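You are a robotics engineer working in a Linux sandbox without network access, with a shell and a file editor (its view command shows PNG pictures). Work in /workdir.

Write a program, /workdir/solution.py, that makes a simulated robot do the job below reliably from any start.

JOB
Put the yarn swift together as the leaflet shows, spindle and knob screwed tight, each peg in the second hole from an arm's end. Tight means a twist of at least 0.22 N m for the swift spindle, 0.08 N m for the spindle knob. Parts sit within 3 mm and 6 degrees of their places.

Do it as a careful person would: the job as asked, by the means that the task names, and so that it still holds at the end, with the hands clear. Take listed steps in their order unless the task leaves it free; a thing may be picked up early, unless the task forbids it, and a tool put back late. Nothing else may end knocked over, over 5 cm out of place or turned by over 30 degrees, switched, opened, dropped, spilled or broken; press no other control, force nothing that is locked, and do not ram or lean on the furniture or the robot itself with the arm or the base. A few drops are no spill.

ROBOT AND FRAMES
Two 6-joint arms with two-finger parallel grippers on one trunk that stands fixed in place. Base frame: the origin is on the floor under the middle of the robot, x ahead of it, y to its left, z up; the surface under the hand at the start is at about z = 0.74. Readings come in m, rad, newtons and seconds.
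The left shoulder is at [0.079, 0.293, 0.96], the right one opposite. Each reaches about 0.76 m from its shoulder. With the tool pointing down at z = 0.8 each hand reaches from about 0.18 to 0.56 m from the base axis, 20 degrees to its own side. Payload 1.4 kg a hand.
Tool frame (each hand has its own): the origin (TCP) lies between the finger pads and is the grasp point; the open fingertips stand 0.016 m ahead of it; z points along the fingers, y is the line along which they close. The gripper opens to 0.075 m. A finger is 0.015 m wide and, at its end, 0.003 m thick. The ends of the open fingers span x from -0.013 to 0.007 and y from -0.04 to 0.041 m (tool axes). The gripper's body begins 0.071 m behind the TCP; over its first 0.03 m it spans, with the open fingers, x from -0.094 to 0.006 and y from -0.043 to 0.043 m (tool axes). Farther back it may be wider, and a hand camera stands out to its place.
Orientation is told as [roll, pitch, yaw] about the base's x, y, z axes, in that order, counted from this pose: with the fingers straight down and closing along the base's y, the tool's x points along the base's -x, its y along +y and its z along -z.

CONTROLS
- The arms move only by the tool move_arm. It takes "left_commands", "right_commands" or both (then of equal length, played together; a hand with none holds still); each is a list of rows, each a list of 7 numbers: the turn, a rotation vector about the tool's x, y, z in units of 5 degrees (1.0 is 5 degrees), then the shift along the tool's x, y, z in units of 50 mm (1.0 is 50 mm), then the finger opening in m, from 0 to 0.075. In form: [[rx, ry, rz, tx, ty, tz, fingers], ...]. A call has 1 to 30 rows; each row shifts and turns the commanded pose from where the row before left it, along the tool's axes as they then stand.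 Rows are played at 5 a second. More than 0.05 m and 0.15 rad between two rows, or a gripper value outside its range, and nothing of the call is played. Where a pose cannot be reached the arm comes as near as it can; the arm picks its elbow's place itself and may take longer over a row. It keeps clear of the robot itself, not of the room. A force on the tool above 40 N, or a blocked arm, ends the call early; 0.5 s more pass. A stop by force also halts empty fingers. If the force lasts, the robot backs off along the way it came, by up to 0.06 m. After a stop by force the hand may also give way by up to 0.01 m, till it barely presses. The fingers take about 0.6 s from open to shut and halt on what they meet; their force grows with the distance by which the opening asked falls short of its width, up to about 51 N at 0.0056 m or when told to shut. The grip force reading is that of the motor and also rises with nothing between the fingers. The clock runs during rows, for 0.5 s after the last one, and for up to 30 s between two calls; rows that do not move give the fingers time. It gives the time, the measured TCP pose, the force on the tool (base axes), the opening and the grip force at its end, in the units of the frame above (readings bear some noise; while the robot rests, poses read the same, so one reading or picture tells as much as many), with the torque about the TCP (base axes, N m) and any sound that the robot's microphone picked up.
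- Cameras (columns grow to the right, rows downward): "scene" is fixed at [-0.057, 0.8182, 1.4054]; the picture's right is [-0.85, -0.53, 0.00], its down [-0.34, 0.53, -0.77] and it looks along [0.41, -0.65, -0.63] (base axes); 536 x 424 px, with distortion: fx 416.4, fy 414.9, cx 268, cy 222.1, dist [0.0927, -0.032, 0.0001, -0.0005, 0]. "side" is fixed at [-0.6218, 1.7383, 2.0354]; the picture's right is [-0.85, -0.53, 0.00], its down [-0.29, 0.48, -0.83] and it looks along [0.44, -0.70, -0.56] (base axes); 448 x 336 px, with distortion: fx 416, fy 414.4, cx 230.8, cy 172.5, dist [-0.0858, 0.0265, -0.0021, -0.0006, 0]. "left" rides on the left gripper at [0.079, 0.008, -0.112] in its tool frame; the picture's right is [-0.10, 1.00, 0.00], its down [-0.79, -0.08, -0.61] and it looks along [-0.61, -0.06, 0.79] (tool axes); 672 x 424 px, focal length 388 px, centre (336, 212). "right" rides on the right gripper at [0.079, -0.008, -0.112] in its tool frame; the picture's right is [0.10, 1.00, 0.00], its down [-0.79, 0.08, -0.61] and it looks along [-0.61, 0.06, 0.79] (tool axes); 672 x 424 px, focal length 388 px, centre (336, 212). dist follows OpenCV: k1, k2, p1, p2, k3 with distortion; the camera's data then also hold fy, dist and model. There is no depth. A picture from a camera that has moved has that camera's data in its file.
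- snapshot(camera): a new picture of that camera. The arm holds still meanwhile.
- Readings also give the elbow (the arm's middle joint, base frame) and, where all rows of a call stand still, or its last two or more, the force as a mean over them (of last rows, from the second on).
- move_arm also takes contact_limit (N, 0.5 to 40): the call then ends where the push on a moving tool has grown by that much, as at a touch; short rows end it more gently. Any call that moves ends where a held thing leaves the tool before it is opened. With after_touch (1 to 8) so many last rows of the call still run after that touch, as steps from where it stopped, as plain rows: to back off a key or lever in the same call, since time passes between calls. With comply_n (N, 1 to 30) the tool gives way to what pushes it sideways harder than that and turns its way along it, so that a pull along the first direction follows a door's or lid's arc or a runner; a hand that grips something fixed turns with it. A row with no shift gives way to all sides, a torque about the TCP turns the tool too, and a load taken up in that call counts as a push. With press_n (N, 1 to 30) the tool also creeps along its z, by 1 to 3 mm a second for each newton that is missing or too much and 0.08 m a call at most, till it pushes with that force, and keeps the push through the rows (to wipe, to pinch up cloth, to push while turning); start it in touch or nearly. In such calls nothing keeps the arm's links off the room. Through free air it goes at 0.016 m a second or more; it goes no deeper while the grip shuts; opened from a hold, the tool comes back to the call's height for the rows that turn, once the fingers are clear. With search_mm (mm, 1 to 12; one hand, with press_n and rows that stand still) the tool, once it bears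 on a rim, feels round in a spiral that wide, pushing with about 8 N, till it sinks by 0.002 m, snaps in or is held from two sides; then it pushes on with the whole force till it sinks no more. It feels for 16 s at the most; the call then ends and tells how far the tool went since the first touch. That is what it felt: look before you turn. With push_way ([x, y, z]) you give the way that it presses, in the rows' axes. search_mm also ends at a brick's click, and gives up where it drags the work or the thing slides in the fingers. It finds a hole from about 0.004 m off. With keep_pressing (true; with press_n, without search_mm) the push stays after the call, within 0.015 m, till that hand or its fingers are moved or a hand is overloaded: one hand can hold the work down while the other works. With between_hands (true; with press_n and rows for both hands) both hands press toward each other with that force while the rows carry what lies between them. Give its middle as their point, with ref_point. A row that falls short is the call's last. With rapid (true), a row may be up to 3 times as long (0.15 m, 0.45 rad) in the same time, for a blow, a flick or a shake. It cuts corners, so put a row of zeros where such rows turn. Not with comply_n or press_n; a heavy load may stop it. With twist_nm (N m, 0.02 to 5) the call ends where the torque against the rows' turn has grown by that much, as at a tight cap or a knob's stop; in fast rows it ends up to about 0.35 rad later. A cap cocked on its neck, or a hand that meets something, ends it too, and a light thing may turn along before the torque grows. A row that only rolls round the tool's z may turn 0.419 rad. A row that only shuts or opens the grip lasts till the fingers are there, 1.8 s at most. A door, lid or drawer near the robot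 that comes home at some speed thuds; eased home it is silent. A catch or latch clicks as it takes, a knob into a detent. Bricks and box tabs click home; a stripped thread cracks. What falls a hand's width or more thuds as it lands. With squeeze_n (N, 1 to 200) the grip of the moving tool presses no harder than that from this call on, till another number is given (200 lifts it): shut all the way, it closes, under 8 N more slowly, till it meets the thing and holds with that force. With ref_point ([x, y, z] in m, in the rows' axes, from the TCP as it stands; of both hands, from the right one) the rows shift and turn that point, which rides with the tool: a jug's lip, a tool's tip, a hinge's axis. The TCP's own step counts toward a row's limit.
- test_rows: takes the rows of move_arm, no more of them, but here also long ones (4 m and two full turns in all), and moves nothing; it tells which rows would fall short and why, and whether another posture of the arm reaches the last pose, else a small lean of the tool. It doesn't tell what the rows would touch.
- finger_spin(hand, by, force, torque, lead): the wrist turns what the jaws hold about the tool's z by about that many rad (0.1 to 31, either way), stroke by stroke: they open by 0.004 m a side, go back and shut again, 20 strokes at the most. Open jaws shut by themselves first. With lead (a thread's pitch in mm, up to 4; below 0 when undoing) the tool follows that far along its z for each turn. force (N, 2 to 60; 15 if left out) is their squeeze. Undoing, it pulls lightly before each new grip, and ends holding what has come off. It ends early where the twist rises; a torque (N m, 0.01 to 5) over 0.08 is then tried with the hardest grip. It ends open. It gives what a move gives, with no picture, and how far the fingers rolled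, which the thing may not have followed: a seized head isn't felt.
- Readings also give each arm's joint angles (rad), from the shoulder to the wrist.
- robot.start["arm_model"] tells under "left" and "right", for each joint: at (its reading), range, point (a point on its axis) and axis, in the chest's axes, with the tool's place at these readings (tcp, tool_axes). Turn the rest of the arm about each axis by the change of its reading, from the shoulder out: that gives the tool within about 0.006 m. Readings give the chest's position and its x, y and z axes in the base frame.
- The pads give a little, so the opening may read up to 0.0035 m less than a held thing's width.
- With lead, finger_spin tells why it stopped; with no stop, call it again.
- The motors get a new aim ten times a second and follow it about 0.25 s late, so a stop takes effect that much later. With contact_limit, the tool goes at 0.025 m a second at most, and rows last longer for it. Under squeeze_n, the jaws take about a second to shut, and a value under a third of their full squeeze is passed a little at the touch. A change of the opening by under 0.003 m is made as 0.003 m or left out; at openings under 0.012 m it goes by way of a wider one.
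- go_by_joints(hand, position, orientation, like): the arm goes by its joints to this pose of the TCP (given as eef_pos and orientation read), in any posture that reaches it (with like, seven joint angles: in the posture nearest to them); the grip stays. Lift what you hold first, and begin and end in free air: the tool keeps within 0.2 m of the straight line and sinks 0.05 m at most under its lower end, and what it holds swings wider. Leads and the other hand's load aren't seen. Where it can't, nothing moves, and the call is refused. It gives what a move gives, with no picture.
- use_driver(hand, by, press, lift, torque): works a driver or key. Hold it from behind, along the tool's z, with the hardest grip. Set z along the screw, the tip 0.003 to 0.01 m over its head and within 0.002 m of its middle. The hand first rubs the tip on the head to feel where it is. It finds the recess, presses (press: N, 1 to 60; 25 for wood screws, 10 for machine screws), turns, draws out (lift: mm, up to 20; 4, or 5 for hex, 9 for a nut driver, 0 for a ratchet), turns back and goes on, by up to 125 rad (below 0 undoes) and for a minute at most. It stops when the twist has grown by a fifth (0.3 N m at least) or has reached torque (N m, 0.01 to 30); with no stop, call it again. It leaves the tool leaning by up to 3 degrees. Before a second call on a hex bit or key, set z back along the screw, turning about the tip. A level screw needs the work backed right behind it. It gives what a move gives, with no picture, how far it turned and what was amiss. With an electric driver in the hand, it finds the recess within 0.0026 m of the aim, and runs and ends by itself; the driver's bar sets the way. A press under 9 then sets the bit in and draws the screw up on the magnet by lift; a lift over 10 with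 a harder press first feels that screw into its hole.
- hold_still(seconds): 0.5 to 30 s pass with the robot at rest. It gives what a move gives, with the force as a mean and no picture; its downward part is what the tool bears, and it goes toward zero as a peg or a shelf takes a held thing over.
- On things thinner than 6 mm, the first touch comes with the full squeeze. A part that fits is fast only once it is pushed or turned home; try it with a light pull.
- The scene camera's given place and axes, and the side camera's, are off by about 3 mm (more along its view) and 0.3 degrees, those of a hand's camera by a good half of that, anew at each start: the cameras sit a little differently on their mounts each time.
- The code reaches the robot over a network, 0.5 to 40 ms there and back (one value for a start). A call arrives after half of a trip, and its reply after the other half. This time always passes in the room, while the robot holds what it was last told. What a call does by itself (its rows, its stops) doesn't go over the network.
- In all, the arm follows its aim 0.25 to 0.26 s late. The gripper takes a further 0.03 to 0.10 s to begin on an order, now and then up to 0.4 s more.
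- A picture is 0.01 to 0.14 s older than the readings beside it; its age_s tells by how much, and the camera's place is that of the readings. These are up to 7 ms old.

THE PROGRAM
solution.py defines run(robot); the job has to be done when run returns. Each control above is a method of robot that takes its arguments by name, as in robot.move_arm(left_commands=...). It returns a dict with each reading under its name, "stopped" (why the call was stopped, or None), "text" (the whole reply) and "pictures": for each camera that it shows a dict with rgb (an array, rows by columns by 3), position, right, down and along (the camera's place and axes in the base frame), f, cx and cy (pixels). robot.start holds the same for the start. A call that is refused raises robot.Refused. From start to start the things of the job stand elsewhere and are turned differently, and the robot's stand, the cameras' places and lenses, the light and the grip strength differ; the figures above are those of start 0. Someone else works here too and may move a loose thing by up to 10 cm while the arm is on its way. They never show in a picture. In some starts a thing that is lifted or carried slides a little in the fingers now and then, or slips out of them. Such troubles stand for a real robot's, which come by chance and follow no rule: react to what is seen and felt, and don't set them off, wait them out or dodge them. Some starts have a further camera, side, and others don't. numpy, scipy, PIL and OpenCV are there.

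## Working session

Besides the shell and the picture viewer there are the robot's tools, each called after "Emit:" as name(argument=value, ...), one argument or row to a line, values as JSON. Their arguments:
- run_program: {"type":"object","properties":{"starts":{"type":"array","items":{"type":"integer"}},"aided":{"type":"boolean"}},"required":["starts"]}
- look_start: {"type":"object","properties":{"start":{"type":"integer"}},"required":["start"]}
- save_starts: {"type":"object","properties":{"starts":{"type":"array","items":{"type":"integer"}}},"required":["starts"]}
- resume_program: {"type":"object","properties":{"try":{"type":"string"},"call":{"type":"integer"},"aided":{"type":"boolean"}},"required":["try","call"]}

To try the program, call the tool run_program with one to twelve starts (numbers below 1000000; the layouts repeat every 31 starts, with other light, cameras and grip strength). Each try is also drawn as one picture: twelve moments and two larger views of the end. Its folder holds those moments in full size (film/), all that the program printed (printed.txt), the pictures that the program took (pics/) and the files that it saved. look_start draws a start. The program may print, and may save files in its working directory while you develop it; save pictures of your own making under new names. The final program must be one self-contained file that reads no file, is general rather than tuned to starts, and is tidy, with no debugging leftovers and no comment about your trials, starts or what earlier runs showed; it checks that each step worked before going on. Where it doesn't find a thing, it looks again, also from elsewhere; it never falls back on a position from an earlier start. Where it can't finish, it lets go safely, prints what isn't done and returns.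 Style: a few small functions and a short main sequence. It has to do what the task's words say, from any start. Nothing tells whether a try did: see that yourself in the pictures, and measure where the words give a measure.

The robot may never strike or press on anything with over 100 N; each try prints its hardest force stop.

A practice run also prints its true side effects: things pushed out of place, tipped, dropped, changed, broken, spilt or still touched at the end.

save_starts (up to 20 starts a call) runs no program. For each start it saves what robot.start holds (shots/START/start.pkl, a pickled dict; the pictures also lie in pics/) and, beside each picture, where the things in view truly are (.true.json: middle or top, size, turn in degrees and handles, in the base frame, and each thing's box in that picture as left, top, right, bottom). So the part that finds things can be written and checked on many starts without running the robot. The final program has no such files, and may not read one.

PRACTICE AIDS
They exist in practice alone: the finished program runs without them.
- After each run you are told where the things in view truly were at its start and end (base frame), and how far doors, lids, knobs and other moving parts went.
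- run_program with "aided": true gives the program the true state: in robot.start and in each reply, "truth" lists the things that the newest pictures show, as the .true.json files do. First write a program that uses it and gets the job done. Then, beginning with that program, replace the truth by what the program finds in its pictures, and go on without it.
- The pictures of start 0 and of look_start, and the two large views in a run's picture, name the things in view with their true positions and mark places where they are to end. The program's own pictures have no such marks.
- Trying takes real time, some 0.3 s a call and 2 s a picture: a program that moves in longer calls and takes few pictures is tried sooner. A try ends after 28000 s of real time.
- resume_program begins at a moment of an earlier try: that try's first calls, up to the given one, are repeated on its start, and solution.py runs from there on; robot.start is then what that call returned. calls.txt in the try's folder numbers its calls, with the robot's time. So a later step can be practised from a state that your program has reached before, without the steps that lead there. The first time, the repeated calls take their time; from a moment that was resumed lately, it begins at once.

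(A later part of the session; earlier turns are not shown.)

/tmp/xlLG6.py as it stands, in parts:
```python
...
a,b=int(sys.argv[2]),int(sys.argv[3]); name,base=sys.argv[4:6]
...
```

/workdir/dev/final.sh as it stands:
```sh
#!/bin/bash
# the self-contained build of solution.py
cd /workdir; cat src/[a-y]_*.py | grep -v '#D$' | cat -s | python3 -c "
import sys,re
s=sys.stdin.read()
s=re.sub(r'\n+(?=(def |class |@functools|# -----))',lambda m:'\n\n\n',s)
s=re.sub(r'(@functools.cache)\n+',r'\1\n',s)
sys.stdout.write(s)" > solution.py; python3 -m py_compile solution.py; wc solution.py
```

```bash
cd /workdir; for s in 25 56 87 180; do echo "# $s"; grep -E '>> (hemmed|draw)|TROUB|PLAN|reach|REFUS' runs/032_start$s/log.txt | cut -c1-230; done; grep -A9 -m2 ">> draw" runs/032_start87/log.txt | cut -c1-200
```

```text
# 25
>> hemmed lower foot [0.2  0.01 0.75] 10.835487940034648
>> draw lower foot left -1.605930772869189 [[ 0.29 -0.58 -0.76]
>> hemmed lower foot [0.23 0.01 0.75] 2.1508203669581576
PLAN relay lower foot 3.5 ('left', array([3.14, 0.6 , 0.  , 0.04, 0.  ]), array([0.44, 0.41]))
# 56
>> hemmed lower foot [0.2  0.02 0.75] 16.182452180797988
>> draw lower foot left -0.9689342054183063 [[ 0.3  -0.69 -0.67]
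>> hemmed lower foot [0.23 0.02 0.75] 2.2927745441279743
PLAN relay lower foot 3.6 ('right', array([0.  , 0.3 , 0.04, 0.04, 0.  ]), array([ 0.39, -0.03]))
# 87
>> hemmed lower foot [0.19 0.01 0.75] 99
>> draw lower foot left -0.8181233814057247 [[ 0.29 -0.68 -0.67]
>> hemmed lower foot [0.21 0.01 0.75] 11.011996631484571
>> draw lower foot right -1.3722044507471267 [[-0.3  -0.58 -0.76]
>> hemmed lower foot [0.23 0.01 0.75] 1.216187328457402
PLAN relay lower foot 2.1 ('left', array([0.  , 0.3 , 0.05, 0.04, 0.  ]), array([0.42, 0.42]))
# 180
>> hemmed lower foot [0.19 0.01 0.75] 99
>> draw lower foot left -1.2976764121175575 [[ 0.   -0.72 -0.7 ]
>> hemmed lower foot [0.22 0.01 0.75] 3.1684076000412165
PLAN relay lower foot 4.2 ('left', array([ 3.14,  0.45,  0.  ,  0.04, -0.18]), array([ 0.39, -0.03]))
>> draw lower foot left -0.8181233814057247 [[ 0.29 -0.68 -0.67]
 [-0.05 -0.02  0.01]] [ 0.04 -0.    0.    0.    0.   -0.26]
   #31 125.7s l 1r  [0.2633, 0.338, 0.9377] F [0.4, 0.1, -0.4] M [-0.02, -0.01, 0.03] g 0.0000 42 
   #32 130.9s l 22r  [0.197, 0.0466, 0.7933] F [-0.1, 1.1, 0.4] M [0.06, -0.01, -0.01] g 0.0000 42 
 look 13 left Lfoot(1,-1,3|0.3) Uarm
   #34 132.1s l 2r  [0.1745, 0.0392, 0.7771] F [1.2, -0.7, -1.0] M [0.03, 0.01, 0.03] g 0.0000 42 
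   #35 133.2s l 3r  [0.1696, 0.0374, 0.7709] F [1.8, 0.7, 1.5] M [0.04, 0.0, -0.02] g 0.0000 43 
   #36 136.0s l 11r  [0.2241, 0.0465, 0.7746] F [-0.7, -0.3, 2.8] M [0.02, 0.02, 0.04] g 0.0000 42 
   #37 137.5s l 5r  [0.2234, 0.0469, 0.8325] F [-0.5, 0.5, -0.5] M [0.03, -0.04, -0.02] g 0.0000 42 
   #38 141.4s l 14r  [0.287, 0.0751, 0.9127] F [-0.2, -0.7, 0.6] M [-0.05, 0.02, 0.02] g 0.0751 0 
--
>> draw lower foot right -1.3722044507471267 [[-0.3  -0.58 -0.76]
 [ 0.05 -0.03  0.01]] [ 0.03  0.    0.   -0.   -0.    0.18]
   #40 145.1s r 1r  [0.1752, -0.5729, 0.9523] F [0.2, 0.2, -0.4] M [0.0, 0.05, -0.04] g 0.0000 42 
   #41 152.3s l 30r  [0.3063, 0.4633, 0.9388] F [-0.8, -0.8, -1.0] M [0.0, -0.02, -0.03] g 0.0751 0 
   #42 155.7s l 14r  [0.1709, 0.5706, 0.9516] F [0.1, 0.2, -1.5] M [0.0, -0.02, 0.02] g 0.0751 0 
   #43 161.5s r 23r  [0.2138, -0.0267, 0.7974] F [-0.3, -0.2, 1.3] M [-0.04, 0.01, 0.02] g 0.0000 42 
 look 15 right Lfoot(0,-2,-0|0.2) Uarm ring.
   #45 162.7s r 2r  [0.1897, -0.0306, 0.778] F [0.4, 0.4, -0.4] M [-0.02, -0.03, 0.02] g 0.0000 42 
   #46 163.8s r 3r  [0.186, -0.0295, 0.7673] F [0.6, 0.2, 0.7] M [-0.01, 0.05, 0.01] g 0.0000 42 
   #47 165.9s r 8r  [0.225, -0.0315, 0.769] F [-1.2, -0.8, 1.1] M [0.01, 0.04, -0.02] g 0.0000 42 
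```

```bash
cd /workdir; dev/final.sh; awk 'length>130' solution.py | wc -l; awk 'length>140' solution.py | wc -l; awk 'length>120' solution.py | wc -l; python3 -m pyflakes solution.py 2>&1 | head; python3 - <<'E'
import ast,re,collections
src=open('/workdir/solution.py').read()
t=ast.parse(src)
names=collections.Counter(re.findall(r'[A-Za-z_]\w*',src))
for n in ast.walk(t):
    if isinstance(n,(ast.FunctionDef,ast.ClassDef)) and names[n.name]<2: print('unused def',n.name)
    if isinstance(n,ast.alias) and names[(n.asname or n.name)]<2: print('unused import',n.name)
    if isinstance(n,ast.Name) and isinstance(n.ctx,ast.Store) and names[n.id]<2: print('unused name',n.id,n.lineno)
    if isinstance(n,ast.arg) and names[n.arg]<2: print('unused arg',n.arg)
import builtins
defined={n.name for n in ast.walk(t) if isinstance(n,(ast.FunctionDef,ast.ClassDef))}|{n.id for n in ast.walk(t) if isinstance(n,ast.Name) and isinstance(n.ctx,ast.Store)}|{n.arg for n in ast.walk(t) if isinstance(n,ast.arg)}|{(n.asname or n.name) for n in ast.walk(t) if isinstance(n,ast.alias)}|{n.name for n in ast.walk(t) if isinstance(n,ast.ExceptHandler)}|set(dir(builtins))
print({n.id for n in ast.walk(t) if isinstance(n,ast.Name)}-defined)
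for f in ast.walk(t):
    if isinstance(f,ast.FunctionDef):
        st={n.id for n in ast.walk(f) if isinstance(n,ast.Name) and isinstance(n.ctx,ast.Store)}|{a.arg for a in f.args.args}
        ld={n.id for n in ast.walk(f) if isinstance(n,ast.Name) and isinstance(n.ctx,ast.Load)}
        u=st-ld-{'_','self'}
        if u: print(f.name,u)
E
cat src/b_shapes.py src/c_belief.py src/d_kin.py
```

```text
  2139  12953 102619 solution.py
14
3
60
python3.13: No module named pyflakes
set()

# ---------------------------------------------------------------- shapes of the parts

SMOOTH, SHARP, HOLE = range(3)


class Shape:
    """Sampled edges for fitting to pictures, and convex pieces for hiding and for clearance."""

    def __init__(self, margin=0.0007, radius=0.0):
        self.edges = np.zeros((0, 16))
        self.hulls = []
        self.radius, self.margin = radius, margin

    def edge(self, a, b, face1, face2, kind, rounding=0.0, roughness=0.0):
        a, b = np.asarray(a, float), np.asarray(b, float)
        count = int(norm(b - a) / 0.00201) + 1
        points = a + np.outer((np.arange(count) + 0.5) / count, b - a)
        rest = np.r_[unit(b - a), face1, face2, kind, norm(b - a) / count, rounding, roughness]
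        self.edges = np.vstack([self.edges, np.c_[points, np.tile(rest, (count, 1))]])

    def hull(self, corners):
        corners = np.asarray(corners, float)
        planes = np.unique(ConvexHull(corners).equations.round(5), axis=0)
        self.hulls.append((planes, corners))
        self.radius = max(self.radius, np.linalg.norm(corners, axis=1).max())
        return self

    def skin(self):
        """Points all over the surface, about a centimetre apart."""
        points = []
        for _, corners in self.hulls:
            for face in corners[ConvexHull(corners).simplices]:
                n = int(np.ptp(face, axis=0).max() / 0.008) + 1
                points += [np.array([i, j, n - i - j]) @ face / n for i in range(n + 1) for j in range(n + 1 - i)]
        points = np.array(points)[np.unique(np.round(np.divide(points, 0.011)), axis=0, return_index=True)[1]]
        return np.vstack([points] + [corners for _, corners in self.hulls])

    def contains(self, points):
        return any((points @ planes[:, :3].T + planes[:, 3] < 0).all(1).any() for planes, _ in self.hulls)

    def box(self, low, high):
        return self.hull(list(itertools.product(*zip(low, high))))

    def prism(self, outline, half):
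        """An outline in x and z, counter-clockwise, drawn out along y. Its long edges and its corners are rounded."""
        corners = np.array([(x, 0, z) for x, z in outline], float)
        faces = unit(np.cross(Y, np.roll(corners, -1, 0) - corners))
        for i, (a, b) in enumerate(zip(corners, np.roll(corners, -1, 0))):
            rounding = 0.0007 if abs(b[0] - a[0]) > 0.05 else 0.0017 if abs(a[0]) > 0.05 else 0
            for side in (-Y, Y):
                self.edge(a + side * half, b + side * half, faces[i], side, SHARP, rounding)
            self.edge(a - Y * half, a + Y * half, faces[i - 1], faces[i], SHARP)
        return self

    def lathe(self, profile, flutes=0.0, sides=36):
        """A turned body: (radius, z) from its foot to its top. Its wide part may have flutes that deep."""
        profile = np.array([(0, profile[0][1]), *profile, (0, profile[-1][1])], float)
        slopes = unit(np.diff(profile, axis=0)) @ [[0, -1], [1, 0]]
        step = 2 * np.pi / sides

        def turned(v, k):
            return np.array([v[0] * np.cos(k * step), v[0] * np.sin(k * step), v[1]])

        for i in range(1, len(profile) - 1):
            kind = SHARP if slopes[i - 1] @ slopes[i] < 0.8 else SMOOTH
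            a, b = profile[i], profile[i + 1]
            rough = flutes / 2 * (a[0] > 0.01)
            for k in range(sides):
                self.edge(turned(a - [rough, 0], k), turned(a - [rough, 0], k + 1), turned(slopes[i - 1], k + 0.5),
                          turned(slopes[i], k + 0.5), kind, roughness=rough)
                if b[1] > a[1]:
                    self.edge(turned(a, k), turned(b, k), turned(slopes[i], k - 0.5), turned(slopes[i], k + 0.5), SMOOTH,
                              roughness=rough / 2)
            if b[1] > a[1]:
                self.hull([turned(v, k) for v in (a, b) for k in range(0, sides, 3)])
        return self

    def hole(self, x, y, z, radius, up):
        ring = [np.array([x + radius * np.cos(a), y + radius * np.sin(a), z]) for a in np.linspace(0, 2 * np.pi, 17)]
        for a, b in zip(ring, ring[1:]):
            self.edge(a, b, Z * up, unit((a + b) / 2 - [x, y, z]), HOLE)
        return self


def bar(length, width, height, notch_up, floor, pads, holes):
    """A bar with a half-lap notch whose floor is at that z. It stands on pads."""
    l, w, h, n = length / 2, width / 2, height / 2, width / 2 + 0.00035
    low = pads + 0.001 - h
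    if notch_up:
        outline = [(-l, low), (l, low), (l, h), (n, h), (n, floor), (-n, floor), (-n, h), (-l, h)]
    else:
        outline = [(-l, low), (-n, low), (-n, floor), (n, floor), (n, low), (l, low), (l, h), (-l, h)]
    shape = Shape().prism(outline, w).box((-l, -w, low), (-n, w, h)).box((n, -w, low), (l, w, h))
    shape.box((-l, -w, low if notch_up else floor), (l, w, floor if notch_up else h))
    for x, radius in holes:
        shape.hole(x, 0, floor if notch_up and x == 0 else h, radius, 1)
    return shape


def without_notch(shape):
    """What a bar and its twin have in common."""
    common = copy.copy(shape)
    common.edges = shape.edges[np.abs(shape.edges[:, 0]) > 0.03]
    return common


ARM_HOLES = [(x, 0.004) for x in (0, -0.18, -0.14, -0.1, 0.1, 0.14, 0.18)]
LOWER_FOOT = bar(0.28, 0.044, 0.024, True, 0.0015, 0.003, [(0, 0.00675)])
UPPER_FOOT = bar(0.28, 0.044, 0.024, False, 0.0015, 0.003, [(0, 0.00435)])
LOWER_ARM = bar(0.4, 0.032, 0.016, True, 0, 0, ARM_HOLES)
UPPER_ARM = bar(0.4, 0.032, 0.016, False, 0, 0, ARM_HOLES)
ANY_FOOT, ANY_ARM = without_notch(UPPER_FOOT), without_notch(UPPER_ARM)
RING = Shape().lathe([(0.01485, -0.005), (0.01535, 0.005)]).hole(0, 0, 0.005, 0.004, 1)
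KNOB = Shape().lathe([(0.011, -0.0115), (0.0155, -0.0063), (0.0155, 0.007), (0.012, 0.0118)], 0.001)
KNOB.hole(0, 0, -0.0115, 0.004, -1)
SPINDLE = Shape().lathe([(0.003, -0.045), (0.0039, -0.044), (0.0039, -0.025), (0.017, -0.025), (0.017, 0.0012),
                         (0.0143, 0.0067), (0.0039, 0.0067), (0.0039, 0.0436), (0.0027, 0.045)], 0.0012)
PEG = Shape().lathe([(0.003, -0.049), (0.00375, -0.048), (0.00375, -0.035), (0.0078, -0.035), (0.0078, -0.0313),
                     (0.006, -0.023), (0.006, 0.025), (0.0078, 0.033), (0.0078, 0.0475), (0.006, 0.049)])
BLOCK = Shape().prism([(-0.095, -0.014), (0.095, -0.014), (0.095, 0.015), (-0.095, 0.015)], 0.055)
BLOCK.box((-0.095, -0.055, -0.015), (0.095, 0.055, 0.015))
STAND = Shape(0.004).box((-0.09, -0.432, 0.8), (0.164, 0.432, 0.85)).box((-0.09, -0.04, 0.8), (-0.01, 0.04, 1.5))
STAND.box((0.01, 0.25, 0.8), (0.11, 0.35, 1.0)).box((0.01, -0.35, 0.8), (0.11, -0.25, 1.0))
LEAFLET = Shape(0.008)
for share in np.linspace(0, 0.9, 10):
    LEAFLET.hull([(x, y, z) for y in (-0.212, 0.212) for k in (share, share + 0.1)
                  for x, z in ((0.1365 * k, 0.265 * k), (0.1365 * k + 0.01, 0))])
PAGE = np.array([(0.045, -0.21, 0.087), (0, -0.21, 0), (0, 0.21, 0), (0.045, 0.21, 0.087)])
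for a, b, out in zip(PAGE, PAGE[1:], (-Y, unit([-0.1365, 0, -0.265]), Y)):
    front = unit([-0.265, 0, 0.1365])
    LEAFLET.edge(a, b, unit(front + out / 20), unit(out / 20 - front), SMOOTH, roughness=0.002)

FINGER = [(x, y, 0.0165) for x in (-0.004, 0.007) for y in (0, 0.002)] + [(0.008, 0.007, -0.015), (-0.022, 0.006, -0.015),
                                                                          (-0.022, 0, -0.015), (0.008, 0, -0.015)]
KNUCKLE = FINGER[4:] + [(x, y, z) for x in (-0.055, 0.009) for y in (0, 0.023) for z in (-0.055, -0.072)]


@functools.cache
def gripper(millimetres):
    """A hand at this opening, in its tool frame: body, motor, wrist, camera and fingers."""
    shape = Shape(0.002).box((-0.099, -0.043, -0.101), (0.008, 0.043, -0.064))
    shape.box((-0.08, -0.035, -0.27), (-0.008, 0.035, -0.1)).box((-0.01, -0.015, -0.17), (0.066, 0.015, -0.125))
    shape.box((0.064, -0.024, -0.142), (0.107, 0.024, -0.113))
    for side in (-1, 1):
        for piece in (FINGER, KNUCKLE):
            shape.hull((np.array(piece) + Y * millimetres / 2000) * [1, side, 1])
    return shape


FINGER_OUTLINE = [  # mm, in the left hand's tool frame, fully open
    (8.9, -38.3, 9.0, 8.8, -42.8, -15.2), (9.0, -44.0, -19.0, 8.6, -59.6, -54.9), (8.6, -60.1, -57.4, 8.8, -60.0, -62.4),
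    (-43.2, -36.3, -44.0, -6.0, -36.0, 9.0), (-2.1, -37.0, 13.6, 4.5, -37.1, 14.0), (7.5, -36.9, 12.0, 7.5, -38.4, 12.3),
    (8.7, 43.6, -14.1, 8.8, 39.6, 8.0), (8.7, 57.3, -47.8, 8.9, 44.8, -18.5), (8.9, 59.1, -71.2, 8.7, 59.2, -56.0),
    (-8.1, 37.6, 13.7, -39.2, 38.5, -28.8), (1.8, 38.5, 18.3, -4.9, 38.3, 17.5), (7.7, 39.4, 12.0, 7.7, 38.0, 12.2),
    (8.5, 25.0, -65.5, 8.8, 7.3, -65.6)]


def finger_outline(sign):
    """The open fingers as the hand's own camera sees them; the right hand is the left one's mirror image."""
    shape, mirror = Shape(radius=1.0), np.array([1, sign, 1])
    for a, b in np.reshape(FINGER_OUTLINE, (-1, 2, 3)) / 1000:
        sight = unit(np.array([0.079, 0.008, -0.112]) - a)
        out = unit(np.cross(b - a, sight))
        shape.edge(a * mirror, b * mirror, unit(out + sight) * mirror, unit(out - sight) * mirror, SMOOTH)
    return shape

# ---------------------------------------------------------------- where things are believed to be

class Thing:
    """Something with a pose. It stands in the room, or it rides on a carrier: a hand or another part."""

    def __init__(self, name, shape=None, local=np.eye(4), carrier=None):
        self.name, self.shape, self.local, self.carrier = name, shape, local, carrier
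        self.slot = None

    @property
    def T(self):
        return self.carrier.T @ self.local if self.carrier else self.local

    @property
    def p(self):
        return self.T[:3, 3]

    @property
    def chain(self):
        """The thing, its carrier, and so on."""
        return [self] + (self.carrier.chain if self.carrier else [])

    def nudge(self, step):
        self.local = moved(self.local, step[:3], step[3:])

    def own_slope(self):
        return both(self.carrier.T if self.carrier else np.eye(3))


ROOM = Thing("room")


def both(T):
    """T's axes, for a shift and a turn together."""
    return np.kron(np.eye(2), T[:3, :3])


def lever(arm):
    """Carries a small shift and turn over to a point at that arm."""
    return np.block([[np.eye(3), np.cross(arm, np.eye(3))], [np.zeros((3, 3)), np.eye(3)]])


class Belief:
    """One Kalman filter for the errors of the arms, the cameras and the parts."""

    def __init__(self):
        self.P, self.members = np.zeros((0, 0)), []

    def enter(self, thing, spread):
        thing.slot = slice(len(self.P), len(self.P) + len(spread))
        self.P = block_diag(self.P, np.diag(np.square(spread)))
        self.members.append(thing)
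        return thing

    def slope(self, thing, other=None):
        """How the thing's pose, as seen from the other, follows the estimated numbers."""
        H = lever(thing.p - thing.carrier.p) @ self.slope(thing.carrier) if thing.carrier else np.zeros((6, len(self.P)))
        if thing.slot:
            H[:, thing.slot] += thing.own_slope()
        return H - lever(thing.p - other.p) @ self.slope(other) if other else H

    def doubt(self, thing, other):
        G = self.slope(thing, other)
        return G @ self.P @ G.T

    def loosen(self, thing, spread, keep=1.0):
        """Add doubt about the thing's pose on its carrier, keeping that share of what was known."""
        self.P[thing.slot] *= keep
        self.P[:, thing.slot] *= keep
        spread = np.diag(spread) if np.ndim(spread) == 1 else np.asarray(spread)
        self.P[thing.slot, thing.slot] += spread.T @ spread

    def put(self, thing, local, spread, carrier=None):
        thing.local, thing.carrier = local, carrier
        self.loosen(thing, spread, keep=0.0)

    def hand_over(self, thing, carrier):
        """From now on the thing rides on this carrier, or on none."""
        base, F = carrier or ROOM, np.eye(len(self.P))
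        F[thing.slot] = both(base.T).T @ self.slope(thing, base)
        self.P = F @ self.P @ F.T
        thing.local, thing.carrier = inv(base.T) @ thing.T, carrier

    def surprise(self, thing, other, T, information):
        """How unlikely it is that the thing is found at T: the square of that many standard deviations."""
        step = gap(thing.T, T)
        return step @ np.linalg.solve(np.eye(6) + information @ self.doubt(thing, other), information @ step)

    def observe(self, thing, other, T, information):
        """Take in that the thing is at T, as seen from the other."""
        S = self.doubt(thing, other)
        step = S @ np.linalg.solve(np.eye(6) + information @ S, information @ gap(thing.T, T))
        wanted = inv(other.T) @ moved(thing.T, step[:3], step[3:])
        for _ in range(3):
            G = self.slope(thing, other)
            S = G @ self.P @ G.T + 1e-10 * np.eye(6)
            step = self.P @ G.T @ np.linalg.solve(S, gap(thing.T, other.T @ wanted))
            for member in self.members:
                member.nudge(step[member.slot])
        self.P -= self.P @ G.T @ np.linalg.solve(np.eye(6) + information @ S, information) @ G @ self.P
        self.P = (self.P + self.P.T) / 2

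    def pin(self, thing, other, local, spread):
        """Take in that the thing has this pose on the other, within a spread along the other's axes."""
        self.observe(thing, other, other.T @ local, both(other.T) @ np.diag(1 / np.square(spread)) @ both(other.T).T)


# ---------------------------------------------------------------- kinematics

LIMITS = np.array([[-2.583, 3.019], [-1.536, 2.059], [0.34, 3.054], [-1.536, 1.536], [0.035, 3.107], [-2.059, 2.059]])
UPPER, FORE, BEND, WRIST = 0.264, 0.2523, 0.2403, 0.0739
WRIST_TO_TCP = np.array([0.044, 0, 0.1664])
STIFFNESS = np.array([80, 80, 80, 10, 10, 10])


def shoulder(sign):
    return np.array([0.06, 0.3 * sign, 0.96])


def forward(sign, q):
    """The tool's pose and the places of shoulder, elbow and the two wrist joints. sign is 1 for the left arm."""
    out = np.array([np.cos(q[0]), -sign * np.sin(q[0]), 0])

    def leaning(angle):
        return out * np.sin(angle) + Z * np.cos(angle)

    pitch = q[1] + q[2] + q[3]
    joints = shoulder(sign) + np.cumsum([0.02 * out, UPPER * leaning(q[1]), FORE * leaning(q[1] + q[2] - BEND),
                                         WRIST * leaning(pitch)], axis=0)
    ahead = leaning(pitch - np.pi / 2)
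    R = np.column_stack([-ahead, np.cross(Z, out), leaning(pitch)])
    R = rot(ahead * sign * (q[4] - np.pi / 2)) @ R @ rot(-Z * sign * q[5])
    return pose(joints[3] + R @ WRIST_TO_TCP, R), joints


def inverse(sign, T):
    """The joint angles for one tool pose or a stack of them. For a pose that is too far, the elbow is at its end."""
    R = T[..., :3, :3]
    x, y, z = np.moveaxis(T[..., :3, 3] - R @ WRIST_TO_TCP - shoulder(sign), -1, 0)
    turn = np.arctan2(y, x)
    c, s = np.cos(turn), np.sin(turn)
    pitch = np.arctan2(R[..., 0, 2] * c + R[..., 1, 2] * s, R[..., 2, 2]) % (2 * np.pi)
    lean = np.arcsin(np.clip(R[..., 1, 2] * c - R[..., 0, 2] * s, -1, 1))
    ahead = np.stack([-c * np.cos(pitch), -s * np.cos(pitch), np.sin(pitch)], -1)
    roll = np.arctan2((ahead * R[..., 1]).sum(-1), -(ahead * R[..., 0]).sum(-1))
    r, h = np.hypot(x, y) - 0.02 - WRIST * np.sin(pitch), z - WRIST * np.cos(pitch)
    fold = np.clip((r * r + h * h - UPPER ** 2 - FORE ** 2) / (2 * UPPER * FORE), -1, np.cos(LIMITS[2, 0] - BEND))
    elbow = np.arccos(fold)
    lift = np.arctan2(r, h) - np.arctan2(FORE * np.sin(elbow), UPPER + FORE * fold)
    return np.stack([-sign * turn, lift, elbow + BEND, pitch - lift - elbow - BEND, np.pi / 2 + sign * lean, -sign * roll], -1)


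def sprung(sign, T, wrench):
    """The joints are springs: this is the command under which the tool, held at T, exerts that force and torque."""
    q = inverse(sign, T)
    held = forward(sign, q)[0]
    slopes = np.array([gap(held, forward(sign, q + step)[0]) / 1e-5 for step in 1e-5 * np.eye(6)])
    return forward(sign, q + slopes @ wrench / STIFFNESS)[0] @ inv(held) @ T


def slack(q):
    """How far the joints are from their nearest end, in rad."""
    return np.minimum(q - LIMITS[:, 0], LIMITS[:, 1] - q).min(-1)


def clamped(sign, T):
    """T, or the pose next to it at which no joint is beyond its end."""
    return forward(sign, np.clip(inverse(sign, T), *LIMITS.T))[0]
```

```bash
cd /workdir; cat src/e_vision.py; cat dev/hooks.py
```

```text
# ---------------------------------------------------------------- pictures

BLUE, WOOD, BROWN, RED, WHITE = range(5)
STEP = 0.004
PLAN = np.dstack(np.meshgrid(np.arange(0.1, 0.86, STEP), np.arange(-0.5, 0.86, STEP), indexing="ij"))


def sample(image, pixels):
    pixels = np.asarray(pixels, np.float32)
    flat = pixels.reshape(-1, 2)
    flat = np.resize(flat, (len(flat) // 1000 + 1, 1000, 2))
    values = cv2.remap(image, flat, None, cv2.INTER_LINEAR, borderMode=cv2.BORDER_REPLICATE)
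    return values.reshape((-1,) + image.shape[2:])[:pixels[..., 0].size].reshape(pixels.shape[:-1] + image.shape[2:])


def warmth(rgb):
    """Above zero for wood, below it for the blue table."""
    return (rgb[..., 0] - rgb[..., 2]) / (rgb[..., 0] + rgb[..., 2] + 12)


def ramp(values, low, high):
    return np.clip((values - low) / (high - low), 0, 1).astype(np.float32)


def stated_pose(picture):
    axes = np.column_stack([picture[k] for k in ("right", "down", "along")])
    return pose(picture["position"], Rotation.from_matrix(axes).as_matrix())


class View:
    """A picture, freed of distortion, with its camera (x right, y down, z along)."""

    def __init__(self, picture, camera):
        self.camera = camera
        self.f = np.array([picture["f"], picture.get("fy", picture["f"])])
        self.centre = np.array([picture["cx"], picture["cy"]]) - 0.5
        rgb = np.asarray(picture["rgb"], np.float32)
        if "dist" in picture:
            K = np.array([[self.f[0], 0, self.centre[0]], [0, self.f[1], self.centre[1]], [0, 0, 1]])
            rgb = cv2.undistort(rgb, K, np.asarray(picture["dist"], float))
        self.rgb = cv2.GaussianBlur(rgb, (0, 0), 0.7)
        self.soft = cv2.GaussianBlur(rgb, (0, 0), 1.6)
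        self.size = np.array(rgb.shape[1::-1])

    def project(self, points):
        local = apply(inv(self.camera.T), points)
        return local[..., :2] / np.maximum(local[..., 2:], 1e-3) * self.f + self.centre

    def shows(self, pixels, rim=4):
        return ((pixels > rim) & (pixels < self.size - 1 - rim)).all(-1)

    def colours(self):
        """How much each pixel looks like table, light wood, dark wood, red and white, judged against the table's blue."""
        logs, blue = np.log(self.rgb + 4), warmth(self.rgb) < -0.08
        r, g, b = np.moveaxis(logs - (np.median(logs[blue], 0) if blue.any() else 5), 2, 0)
        warm, red = ramp(r - b, 0.4, 0.6), ramp(r - g, 0.7, 0.95)
        return np.dstack([ramp(r - b, 0.18, 0.08) * ramp(g, -0.9, -0.6), warm * (1 - red) * ramp(g, -0.6, -0.3),
                          warm * (1 - red) * ramp(g, -0.15, -0.4), red, ramp(r - b, 0.08, 0.16) * (1 - warm) * ramp(r, 0.1, 0.25)])

    def from_above(self, image, z):
        """The image laid on the level plane at that height, cell by cell."""
        pixels = self.project(np.dstack([PLAN, np.full(PLAN.shape[:2], z)]))
        return sample(image, pixels) * self.shows(pixels)

    def hidden(self, points, thing, margin):
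        """Which of the points lie behind the thing, grown by a margin."""
        back = inv(thing.T)
        eye = apply(back, self.camera.p)
        rays = apply(back, points) - eye
        behind = np.zeros(len(points), bool)
        near = np.flatnonzero(np.linalg.norm(np.cross(unit(rays), eye), axis=1) < thing.shape.radius + 0.003)
        for planes, _ in thing.shape.hulls if len(near) else []:
            rate = rays[near] @ planes[:, :3].T
            cut = (margin - planes[:, :3] @ eye - planes[:, 3]) / np.where(np.abs(rate) < 1e-12, 1e-12, rate)
            enter, leave = np.where(rate < 0, cut, 0).max(1), np.where(rate >= 0, cut, 1).min(1)
            behind[near] |= (enter > 0) & (enter < np.minimum(leave, 1 - (8 * margin + 0.001 if margin > 0 else 0)))
        return behind

    def edges(self, thing, others, spacing=4.0):
        """The edges of the thing that this picture should show: their rows, outward normals, and which are outline."""
        rows, T = thing.shape.edges, thing.T
        sight = unit(apply(inv(T), self.camera.p) - rows[:, :3])
        facing = np.c_[(sight * rows[:, 6:9]).sum(1), (sight * rows[:, 9:12]).sum(1)]
        hole = rows[:, 12] == HOLE
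        outline = ((facing[:, 0] > 0) != (facing[:, 1] > 0)) & ~hole
        keep = outline | ((rows[:, 12] == SHARP) & (facing.min(1) > 0.1)) | (hole & (facing[:, 0] > 0.3))
        rows, outline, hole, sight = rows[keep], outline[keep], hole[keep], sight[keep]
        corner = rows[:, 6:9] + rows[:, 9:12]
        rim = unit(np.cross(sight, rows[:, 3:6]))
        rim = np.where(outline[:, None], rim * np.sign((rim * corner).sum(1, keepdims=True)), unit(corner))
        corners = apply(T, rows[:, :3])
        rows[:, :3] += rows[:, 14:15] * (rim - corner)
        points = apply(T, rows[:, :3])
        pixels = self.project(points)
        along = self.project(points + rows[:, 3:6] @ T[:3, :3].T * rows[:, 13:14]) - pixels
        normals = unit(along) @ [[0, 1], [-1, 0]]
        outward = np.where(hole[:, None], rows[:, 9:12], corner) @ T[:3, :3].T
        normals *= np.where(((self.project(points + outward * 1e-3) - pixels) * normals).sum(1) < 0, -1, 1)[:, None]
        shown = self.shows(pixels)
        run = np.cumsum(np.linalg.norm(along, axis=1) * shown * np.where(hole, 2, 1)) // spacing
        keep = np.flatnonzero(shown & (np.diff(run, prepend=-1) > 0))
        for other in [thing] + others:
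            if len(keep):
                keep = keep[~self.hidden(corners[keep], other, -0.0003 if other is thing else other.shape.margin)]
        return rows[keep], normals[keep], outline[keep]

    def probe(self, pixels, normals, outline, holes, reach):
        """How far along its normal each model edge is from the likeliest edge in the picture, and how strong that is."""
        steps = np.arange(-reach - 3, reach + 4)
        line = pixels[:, None] + normals[:, None] * steps[:, None]
        side = (normals @ [[0, 1], [-1, 0]])[:, None] * np.where(holes, 0.5, 1.3)[:, None, None]
        rgb = sum(sample(self.rgb, line + side * k) for k in (-1, 0, 1)) / 3
        slope = (rgb[:, 4:-2] - rgb[:, 2:-4]) / 2
        to_table = np.clip((warmth(rgb[:, :-6]) - warmth(rgb[:, 6:])) / 0.2, 0, 1)
        strength = np.sqrt((slope ** 2).mean(2))
        strength = np.where(outline[:, None], 0.5 * strength + to_table * np.maximum(slope[..., 2] - slope[..., 0], 0), strength)
        strength = np.where(holes[:, None], np.maximum(slope[..., :2].mean(2), 0), strength)
        middle = strength[:, 1:-1]
        peaks = np.where((middle >= strength[:, :-2]) & (middle > strength[:, 2:]), middle, 0)
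        best = (np.minimum(peaks, 40) * np.exp(-1.2 * (steps[4:-4] / reach) ** 2)).argmax(1)
        i = np.arange(len(best))
        low, top, high = strength[i, best], strength[i, best + 1], strength[i, best + 2]
        offset = steps[4:-4][best] + np.clip(0.5 * (high - low) / np.maximum(2 * top - low - high, 1e-6), -0.5, 0.5)
        return offset, np.clip((peaks[i, best] * np.sqrt(100 / np.clip(rgb.mean((1, 2)), 30, 100)) - 2) / 8, 0, 1)

    def flow(self, thing, rows):
        """The pixels of these edge points, and how they move as the thing shifts and turns."""
        points = apply(thing.T, rows[:, :3])
        pixels = self.project(points)
        shift = np.stack([(self.project(points + axis * 1e-5) - pixels) / 1e-5 for axis in np.eye(3)], 2)
        return pixels, np.concatenate([shift, np.cross((points - thing.p)[:, None], shift)], 2)

    def search(self, thing, edges, doubt):
        """The step, within the doubt, that lays the thing's edges best on those of the picture."""
        rows, normals, outline = edges
        pixels, flow = self.flow(thing, rows)
        root = np.linalg.cholesky(doubt + 1e-12 * np.eye(6))
        J = np.einsum("pi,pik->pk", normals, flow) @ root
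        worth = np.sqrt(np.einsum("pi,ij,pj->p", J, np.linalg.inv(J.T @ J + 50 * np.eye(6)), J))
        picked = np.searchsorted(np.cumsum(worth) / worth.sum(), (np.arange(120) + 0.5) / 120)
        pixels, flow, normals, outline, holes = (part[picked] for part in (pixels, flow, normals, outline, rows[:, 12] == HOLE))
        _, sizes, ways = np.linalg.svd((flow @ root).reshape(-1, 6) / np.sqrt(len(picked)), full_matrices=False)
        counts = np.round(np.minimum(3 * sizes[:4] / 2.5, [14, 12, 5, 2])).astype(int)
        if counts[0] < 2:
            return np.zeros(6)
        grid = np.array(list(itertools.product(*[np.linspace(-3, 3, 2 * n + 1) if n > 1 else [0] for n in counts])))
        grid = grid[np.linalg.norm(grid, axis=1) < 3.3]
        steps = grid @ ways[:4] @ root.T
        places = pixels + np.einsum("pik,sk->spi", flow, steps)
        inside, outside = sample(self.soft, places - 2.5 * normals), sample(self.soft, places + 2.5 * normals)
        contrast = np.where(holes, (outside - inside).mean(2), np.abs(inside - outside).mean(2))
        score = 0.6 * np.clip(contrast / 40, 0, 1) + outline * np.clip((warmth(inside) - warmth(outside)) / 0.25, 0, 1)
        return steps[(score.mean(1) - 0.01 * (grid ** 2).sum(1)).argmax()]

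    def fit(self, thing, others, doubt):
        """Where this picture shows the thing, starting from where it is believed to be."""
        trial = Thing(thing.name, thing.shape, thing.T)
        edges = self.edges(trial, others)
        if len(edges[0]) < 12:
            return None
        total = self.search(trial, edges, doubt)
        range_error = np.r_[thing.p - self.camera.p, 0, 0, 0] * 0.0007 / thing.shape.radius
        model_error = MODEL_ERROR + np.outer(range_error, range_error)
        for reach in (8, 6, 4, 3, 3):
            trial.local = moved(thing.T, total[:3], total[3:])
            rows, normals, outline = self.edges(trial, others)
            if len(rows) < 12:
                return None
            pixels, flow = self.flow(trial, rows)
            coarse = np.hypot(1, rows[:, 15:] * self.f[0] / norm(trial.p - self.camera.p) / 1.2)
            J = np.einsum("pi,pik->pk", normals / coarse, flow)
            offset, weight = self.probe(pixels, normals * coarse, outline, rows[:, 12] == HOLE, reach)
            step = np.zeros(6)
            for scale in np.array([0.6, 0.4, 0.25, 0.2]) * reach:
                w = weight / (1 + ((offset - J @ step) / scale) ** 2) ** 2 / 1.5 ** 2
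                information = J.T @ (J * w[:, None])
                cap = np.linalg.inv(np.eye(6) + information @ model_error)
                pull = cap @ (J.T @ (w * offset) + information @ total)
                information = cap @ information
                step = doubt @ np.linalg.solve(np.eye(6) + information @ doubt, pull) - total
            total = total + step
        met = (np.abs(offset - J @ step) < 1.5) & (weight > 0.25)
        known = 4 * np.linalg.inv(doubt + LEEWAY)
        weakest = eigh(J[met].T @ J[met] + known, J.T @ J + known, eigvals_only=True)[0]
        return Sighting(moved(thing.T, total[:3], total[3:]), information, np.average(met, weights=1 + 2 * (outline | (rows[:, 12] == HOLE))), weakest, len(met))


class Sighting(NamedTuple):
    """A fitted pose, with the share of the edges that were met: in all, and in the least supported direction."""
    T: np.ndarray
    information: np.ndarray
    met: float
    weakest: float
    count: int

    @property
    def quality(self):
        return self.met + 0.5 * min(self.weakest, 0.6) - 0.3


MODEL_ERROR = np.diag(np.square([0.00015] * 3 + [0.001] * 3))
LEEWAY = np.diag(np.square([0.0015] * 3 + [0.008] * 3))
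# development hooks: logging, checkpoints
LOG=open('log.txt','w')
exec(open('/workdir/dev/lay.py').read())
def P(*a): print(*a,file=LOG); LOG.flush()
TMAX=1300 if 'fake' not in os.getcwd() else 1e9
class Rob:
    _is_robot=True
    def __init__(s,r,n=0): s.r=r; s.start=r.start; s.n=n; s.Refused=r.Refused; s.truth=r.start.get('truth'); s.npic=0; s.t=r.start.get('time_s',0)
    def __getattr__(s,name):
        f=getattr(s.r,name)
        def g(**kw):
            try: o=f(**kw)
            except s.Refused as e:
                P('   REFUSED',name,e); raise
            if name!='test_rows': s.n+=1
            s.truth=o.get('truth',s.truth); s.t=o.get('time_s',s.t)
            if s.t>TMAX: raise RuntimeError('dev abort')
            if name=='snapshot': s.last_pic=o['pictures'][kw['camera']]; s.npic+=1; return o
            side=kw.get('hand') or ('left' if 'left_commands' in kw or 'right_commands' not in kw else 'right')
            opt={k:(round(v,3) if isinstance(v,float) else v) for k,v in kw.items() if 'commands' not in k and k!='hand'}
            extra=[l for l in o['text'].split('\n') if not l.startswith(('time_s','left_e','right_e','left_o','right_o','left_c','right_c','left_f','right_f','left_g','right_g','left_j','right_j','chest','left joints','right joints','truth'))]
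            if side+'_eef_pos' in o:
                P('   #%d %.1fs'%(s.n,s.t),side[0],name if name!='move_arm' else '%dr'%len(kw[side+'_commands']),opt or '',o[side+'_eef_pos'],'F',o[side+'_contact_force'],'M',o[side+'_ft_torque'],'g %.4f %.0f'%(o[side+'_opening'],o[side+'_gripper_force']),' | '.join(extra)[:400])
            else: P('   ',name,o['text'][:400])
            return o
        return g
LOOKS=[]
_sight=Bench.sight
def sight(self,view,thing,others):
    T0=inv(view.camera.T)@thing.T; r=_sight(self,view,thing,others)
    d=gap(view.camera.T@T0,thing.T)
    self.note=getattr(self,'note',[])+['%s%s'%(thing.name.replace('lower ','L').replace('upper ','U'),('(%.0f,%.0f,%.0f|%.1f)'%(*d[:3]*1000,np.degrees(norm(d[3:]))) if norm(d[:3])>.001 or norm(d[3:])>.01 else '') if r else {False:'!',None:'.'}[r])]
    return r
Bench.sight=sight
_look=Bench.look
def look(self,hand,*a,**k):
    self.note=[]; self.view=None; state=dumps(self); r=_look(self,hand,*a,**k)
    P(' look %d'%len(LOOKS),hand.name,' '.join(self.note))
    pic=self.robot.last_pic; cam=getattr(hand,'camera',hand)
    LOOKS.append(dict(state=state,n=self.robot.n,pic=dict(pic,rgb=None,png=cv2.imencode('.png',np.asarray(pic['rgb'],np.uint8))[1]),cam=cam.T,things=[(t.name,t.T) for t in self.things],hands=[(h.T,h.opening) for h in self.hands],truth=self.robot.truth,side=hand.name))
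    with open('looks.pkl','ab') as f: pickle.dump(LOOKS[-1],f); LOOKS[-1]=None
    return r
Bench.look=look
_find=Bench.find
def find(self,view,thing):
    _find(self,view,thing)
    if thing not in self.lost: P('   found',thing.name,thing.p.round(3).tolist(),'lying' if lies(thing) else '')
Bench.find=find
def checkpoint(B,name,**extra):
    P('== checkpoint',name,'call',B.robot.n,'t %.0f'%B.robot.t)
    open('cp_%s.pkl'%name,'wb').write(dumps((B,B.robot.n,extra)))
def restore(robot,path):
    r=Rob(robot); B,r.n,extra=loads(open(path,'rb').read(),r); return B
def versus(B,*names):
    for u in truth_things(B.robot.truth or []):
        c=[t for t in B.things if t.name==u.name or 'arm' in t.name and 'arm' in u.name]
        if c and (not names or u.name in names):
            t=min(c,key=lambda t:norm(t.p-u.p)); P('    truth',u.name,u.p.round(3).tolist(),'y%.0f est y%.0f'%(np.degrees(heading(u.T[:3,0])),np.degrees(heading(t.T[:3,0]))),'est-true',((t.p-u.p)*1000).round(1))
def NOTE(B,tag,t,T,mouth=0):
    d=gap(T@pose(Z*mouth),t.T@pose(Z*mouth)); tr=[u for u in truth_things(B.robot.truth or []) if u.name==t.name or 'arm' in t.name and 'arm' in u.name]
    u=min(tr,key=lambda u:norm(u.p-t.p)) if tr else None
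    P('>>',t.name,tag,'off',(d[:3]*1000).round(1),'tilt',np.degrees(swing(T[:3,2],t.T[:3,2]))[:2].round(1),'yaw %.1f'%wrap(np.degrees(d[5]),180) if t.shape.radius>.12 else '', 'true %s y%.0f est-true %s'%(u.p.round(3).tolist(),np.degrees(heading(u.T[:3,0])),((t.p-u.p)*1000).round(1)) if u else '')
START=int(os.getcwd().split('start')[-1]) if 'start' in os.getcwd() else 0
```

```bash
cd /workdir; grep -nE '^.{129,}$' src/*.py | grep -v '#D$'
```

```text
src/e_vision.py:59:                          warm * (1 - red) * ramp(g, -0.15, -0.4), red, ramp(r - b, 0.08, 0.16) * (1 - warm) * ramp(r, 0.1, 0.25)])
src/e_vision.py:117:        strength = np.where(outline[:, None], 0.5 * strength + to_table * np.maximum(slope[..., 2] - slope[..., 0], 0), strength)
src/e_vision.py:186:        return Sighting(moved(thing.T, total[:3], total[3:]), information, np.average(met, weights=1 + 2 * (outline | (rows[:, 12] == HOLE))), weakest, len(met))
src/g_bench.py:149:            found = view.fit(arm, self.around(arm), 2 * self.belief.doubt(arm, view.camera) + LEEWAY + np.diag([0] * 5 + [0.003]))
src/g_bench.py:181:                cv2.fillConvexPoly(image, cv2.convexHull(view.project(apply(other.T, corners)).clip(-999, 1999).astype(np.int32)), 0)
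src/h_plan.py:21:        self.tops = np.dstack([np.maximum(cv2.dilate(top, disc) + m, TABLE - 0.001 + min(m, 0)) for m, disc in zip(MARGINS, discs)])
src/h_plan.py:119:    below = (0.016 - depth) * np.cos(way.pitch) + 0.007 * abs(np.sin(way.pitch)) + (0.015 if is_bar(thing) else way.opening / 2) * abs(way.lean)
src/h_plan.py:184:            total = [dislike(thing, way) for way in ways] + cost(hand, poses, relief, opening) + cost(hand, waits, relief, opening) / 3
src/i_steps.py:31:        poses = np.array([pose(point - R @ sight, R) for R in itertools.starmap(tool_at, itertools.product(TURNS, (-0.15, 0, 0.2)))])
src/i_steps.py:198:    bench.belief.put(thing, levelled(thing.T, rest_for(thing)), play(thing) * [3, 3, 2, 30 if lies(thing) else 1, 30 if lies(thing) else 1, 3])
src/i_steps.py:334:    """Set down whatever the hand holds, at the easiest free place. If it can't lie there, put it down a little higher, or on end."""
src/i_steps.py:351:        if hand.held is thing and np.isfinite(delivery(hand, thing, inv(thing.local), goal, rise, obstacles(bench, thing)).min()):
src/j_fit.py:47:        return (apply(self.thing.T, Z * self.joint.mouth) - apply(self.part((0, 0, 0)), Z * self.joint.mouth)) @ self.axes * 1000
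src/j_fit.py:52:            return self.hand.pushing(self.tool(place, lean, yaw), self.axes @ push, apply(self.part(place), Z * self.joint.mouth))
src/j_fit.py:83:        """Lift the part well clear and set it down lightly. Coming down the same way each time, it errs alike, which is learnt."""
src/j_fit.py:157:        fit.play([(4, -12, 3), (7, 0)], [(4, -12, -2.5), (7, 0)], [(2, -12, -2.5), (7, 0)], [(0, -12, -2.5), (7, 0), (-1, 0, 0)],
src/j_fit.py:158:                 [(0, -12, -5), (4, 3), (-1, 0, -0.5)], [(0, -12, -8), (1, 6), (-1, 0, -1)], [(0, -11, -11), (0, 10), (-0.5, 0, -1)],
src/j_fit.py:162:            fit.play([(0, -5, -13), (0, 11), (0, 0.7, -1)], [(0, 0, -14), (0, 11), (0, 1.4, -1)], [(0, 0, -14.5), (0, 11), (0, 2, -1)],
src/j_fit.py:163:                     [(0, 0, -16), (0, 7), (0, 2, -1.5)], [(0, 0, -17), (0, 3), (0, 2, -2)], [(0, 0, -19), (0, 0), (0, 1.5, -3)],
src/j_fit.py:275:            step = 0.04 if resisted else np.clip((height(self.thing, self.joint) - 0.0013) / LEAD, 0.14, max(self.span - aim, 0.14))
src/j_fit.py:290:    options = [(Screwing(bench, hand, thing, joint, inv(thing.T) @ grasp(thing, way)), way) for way in ways for hand in bench.hands]
```

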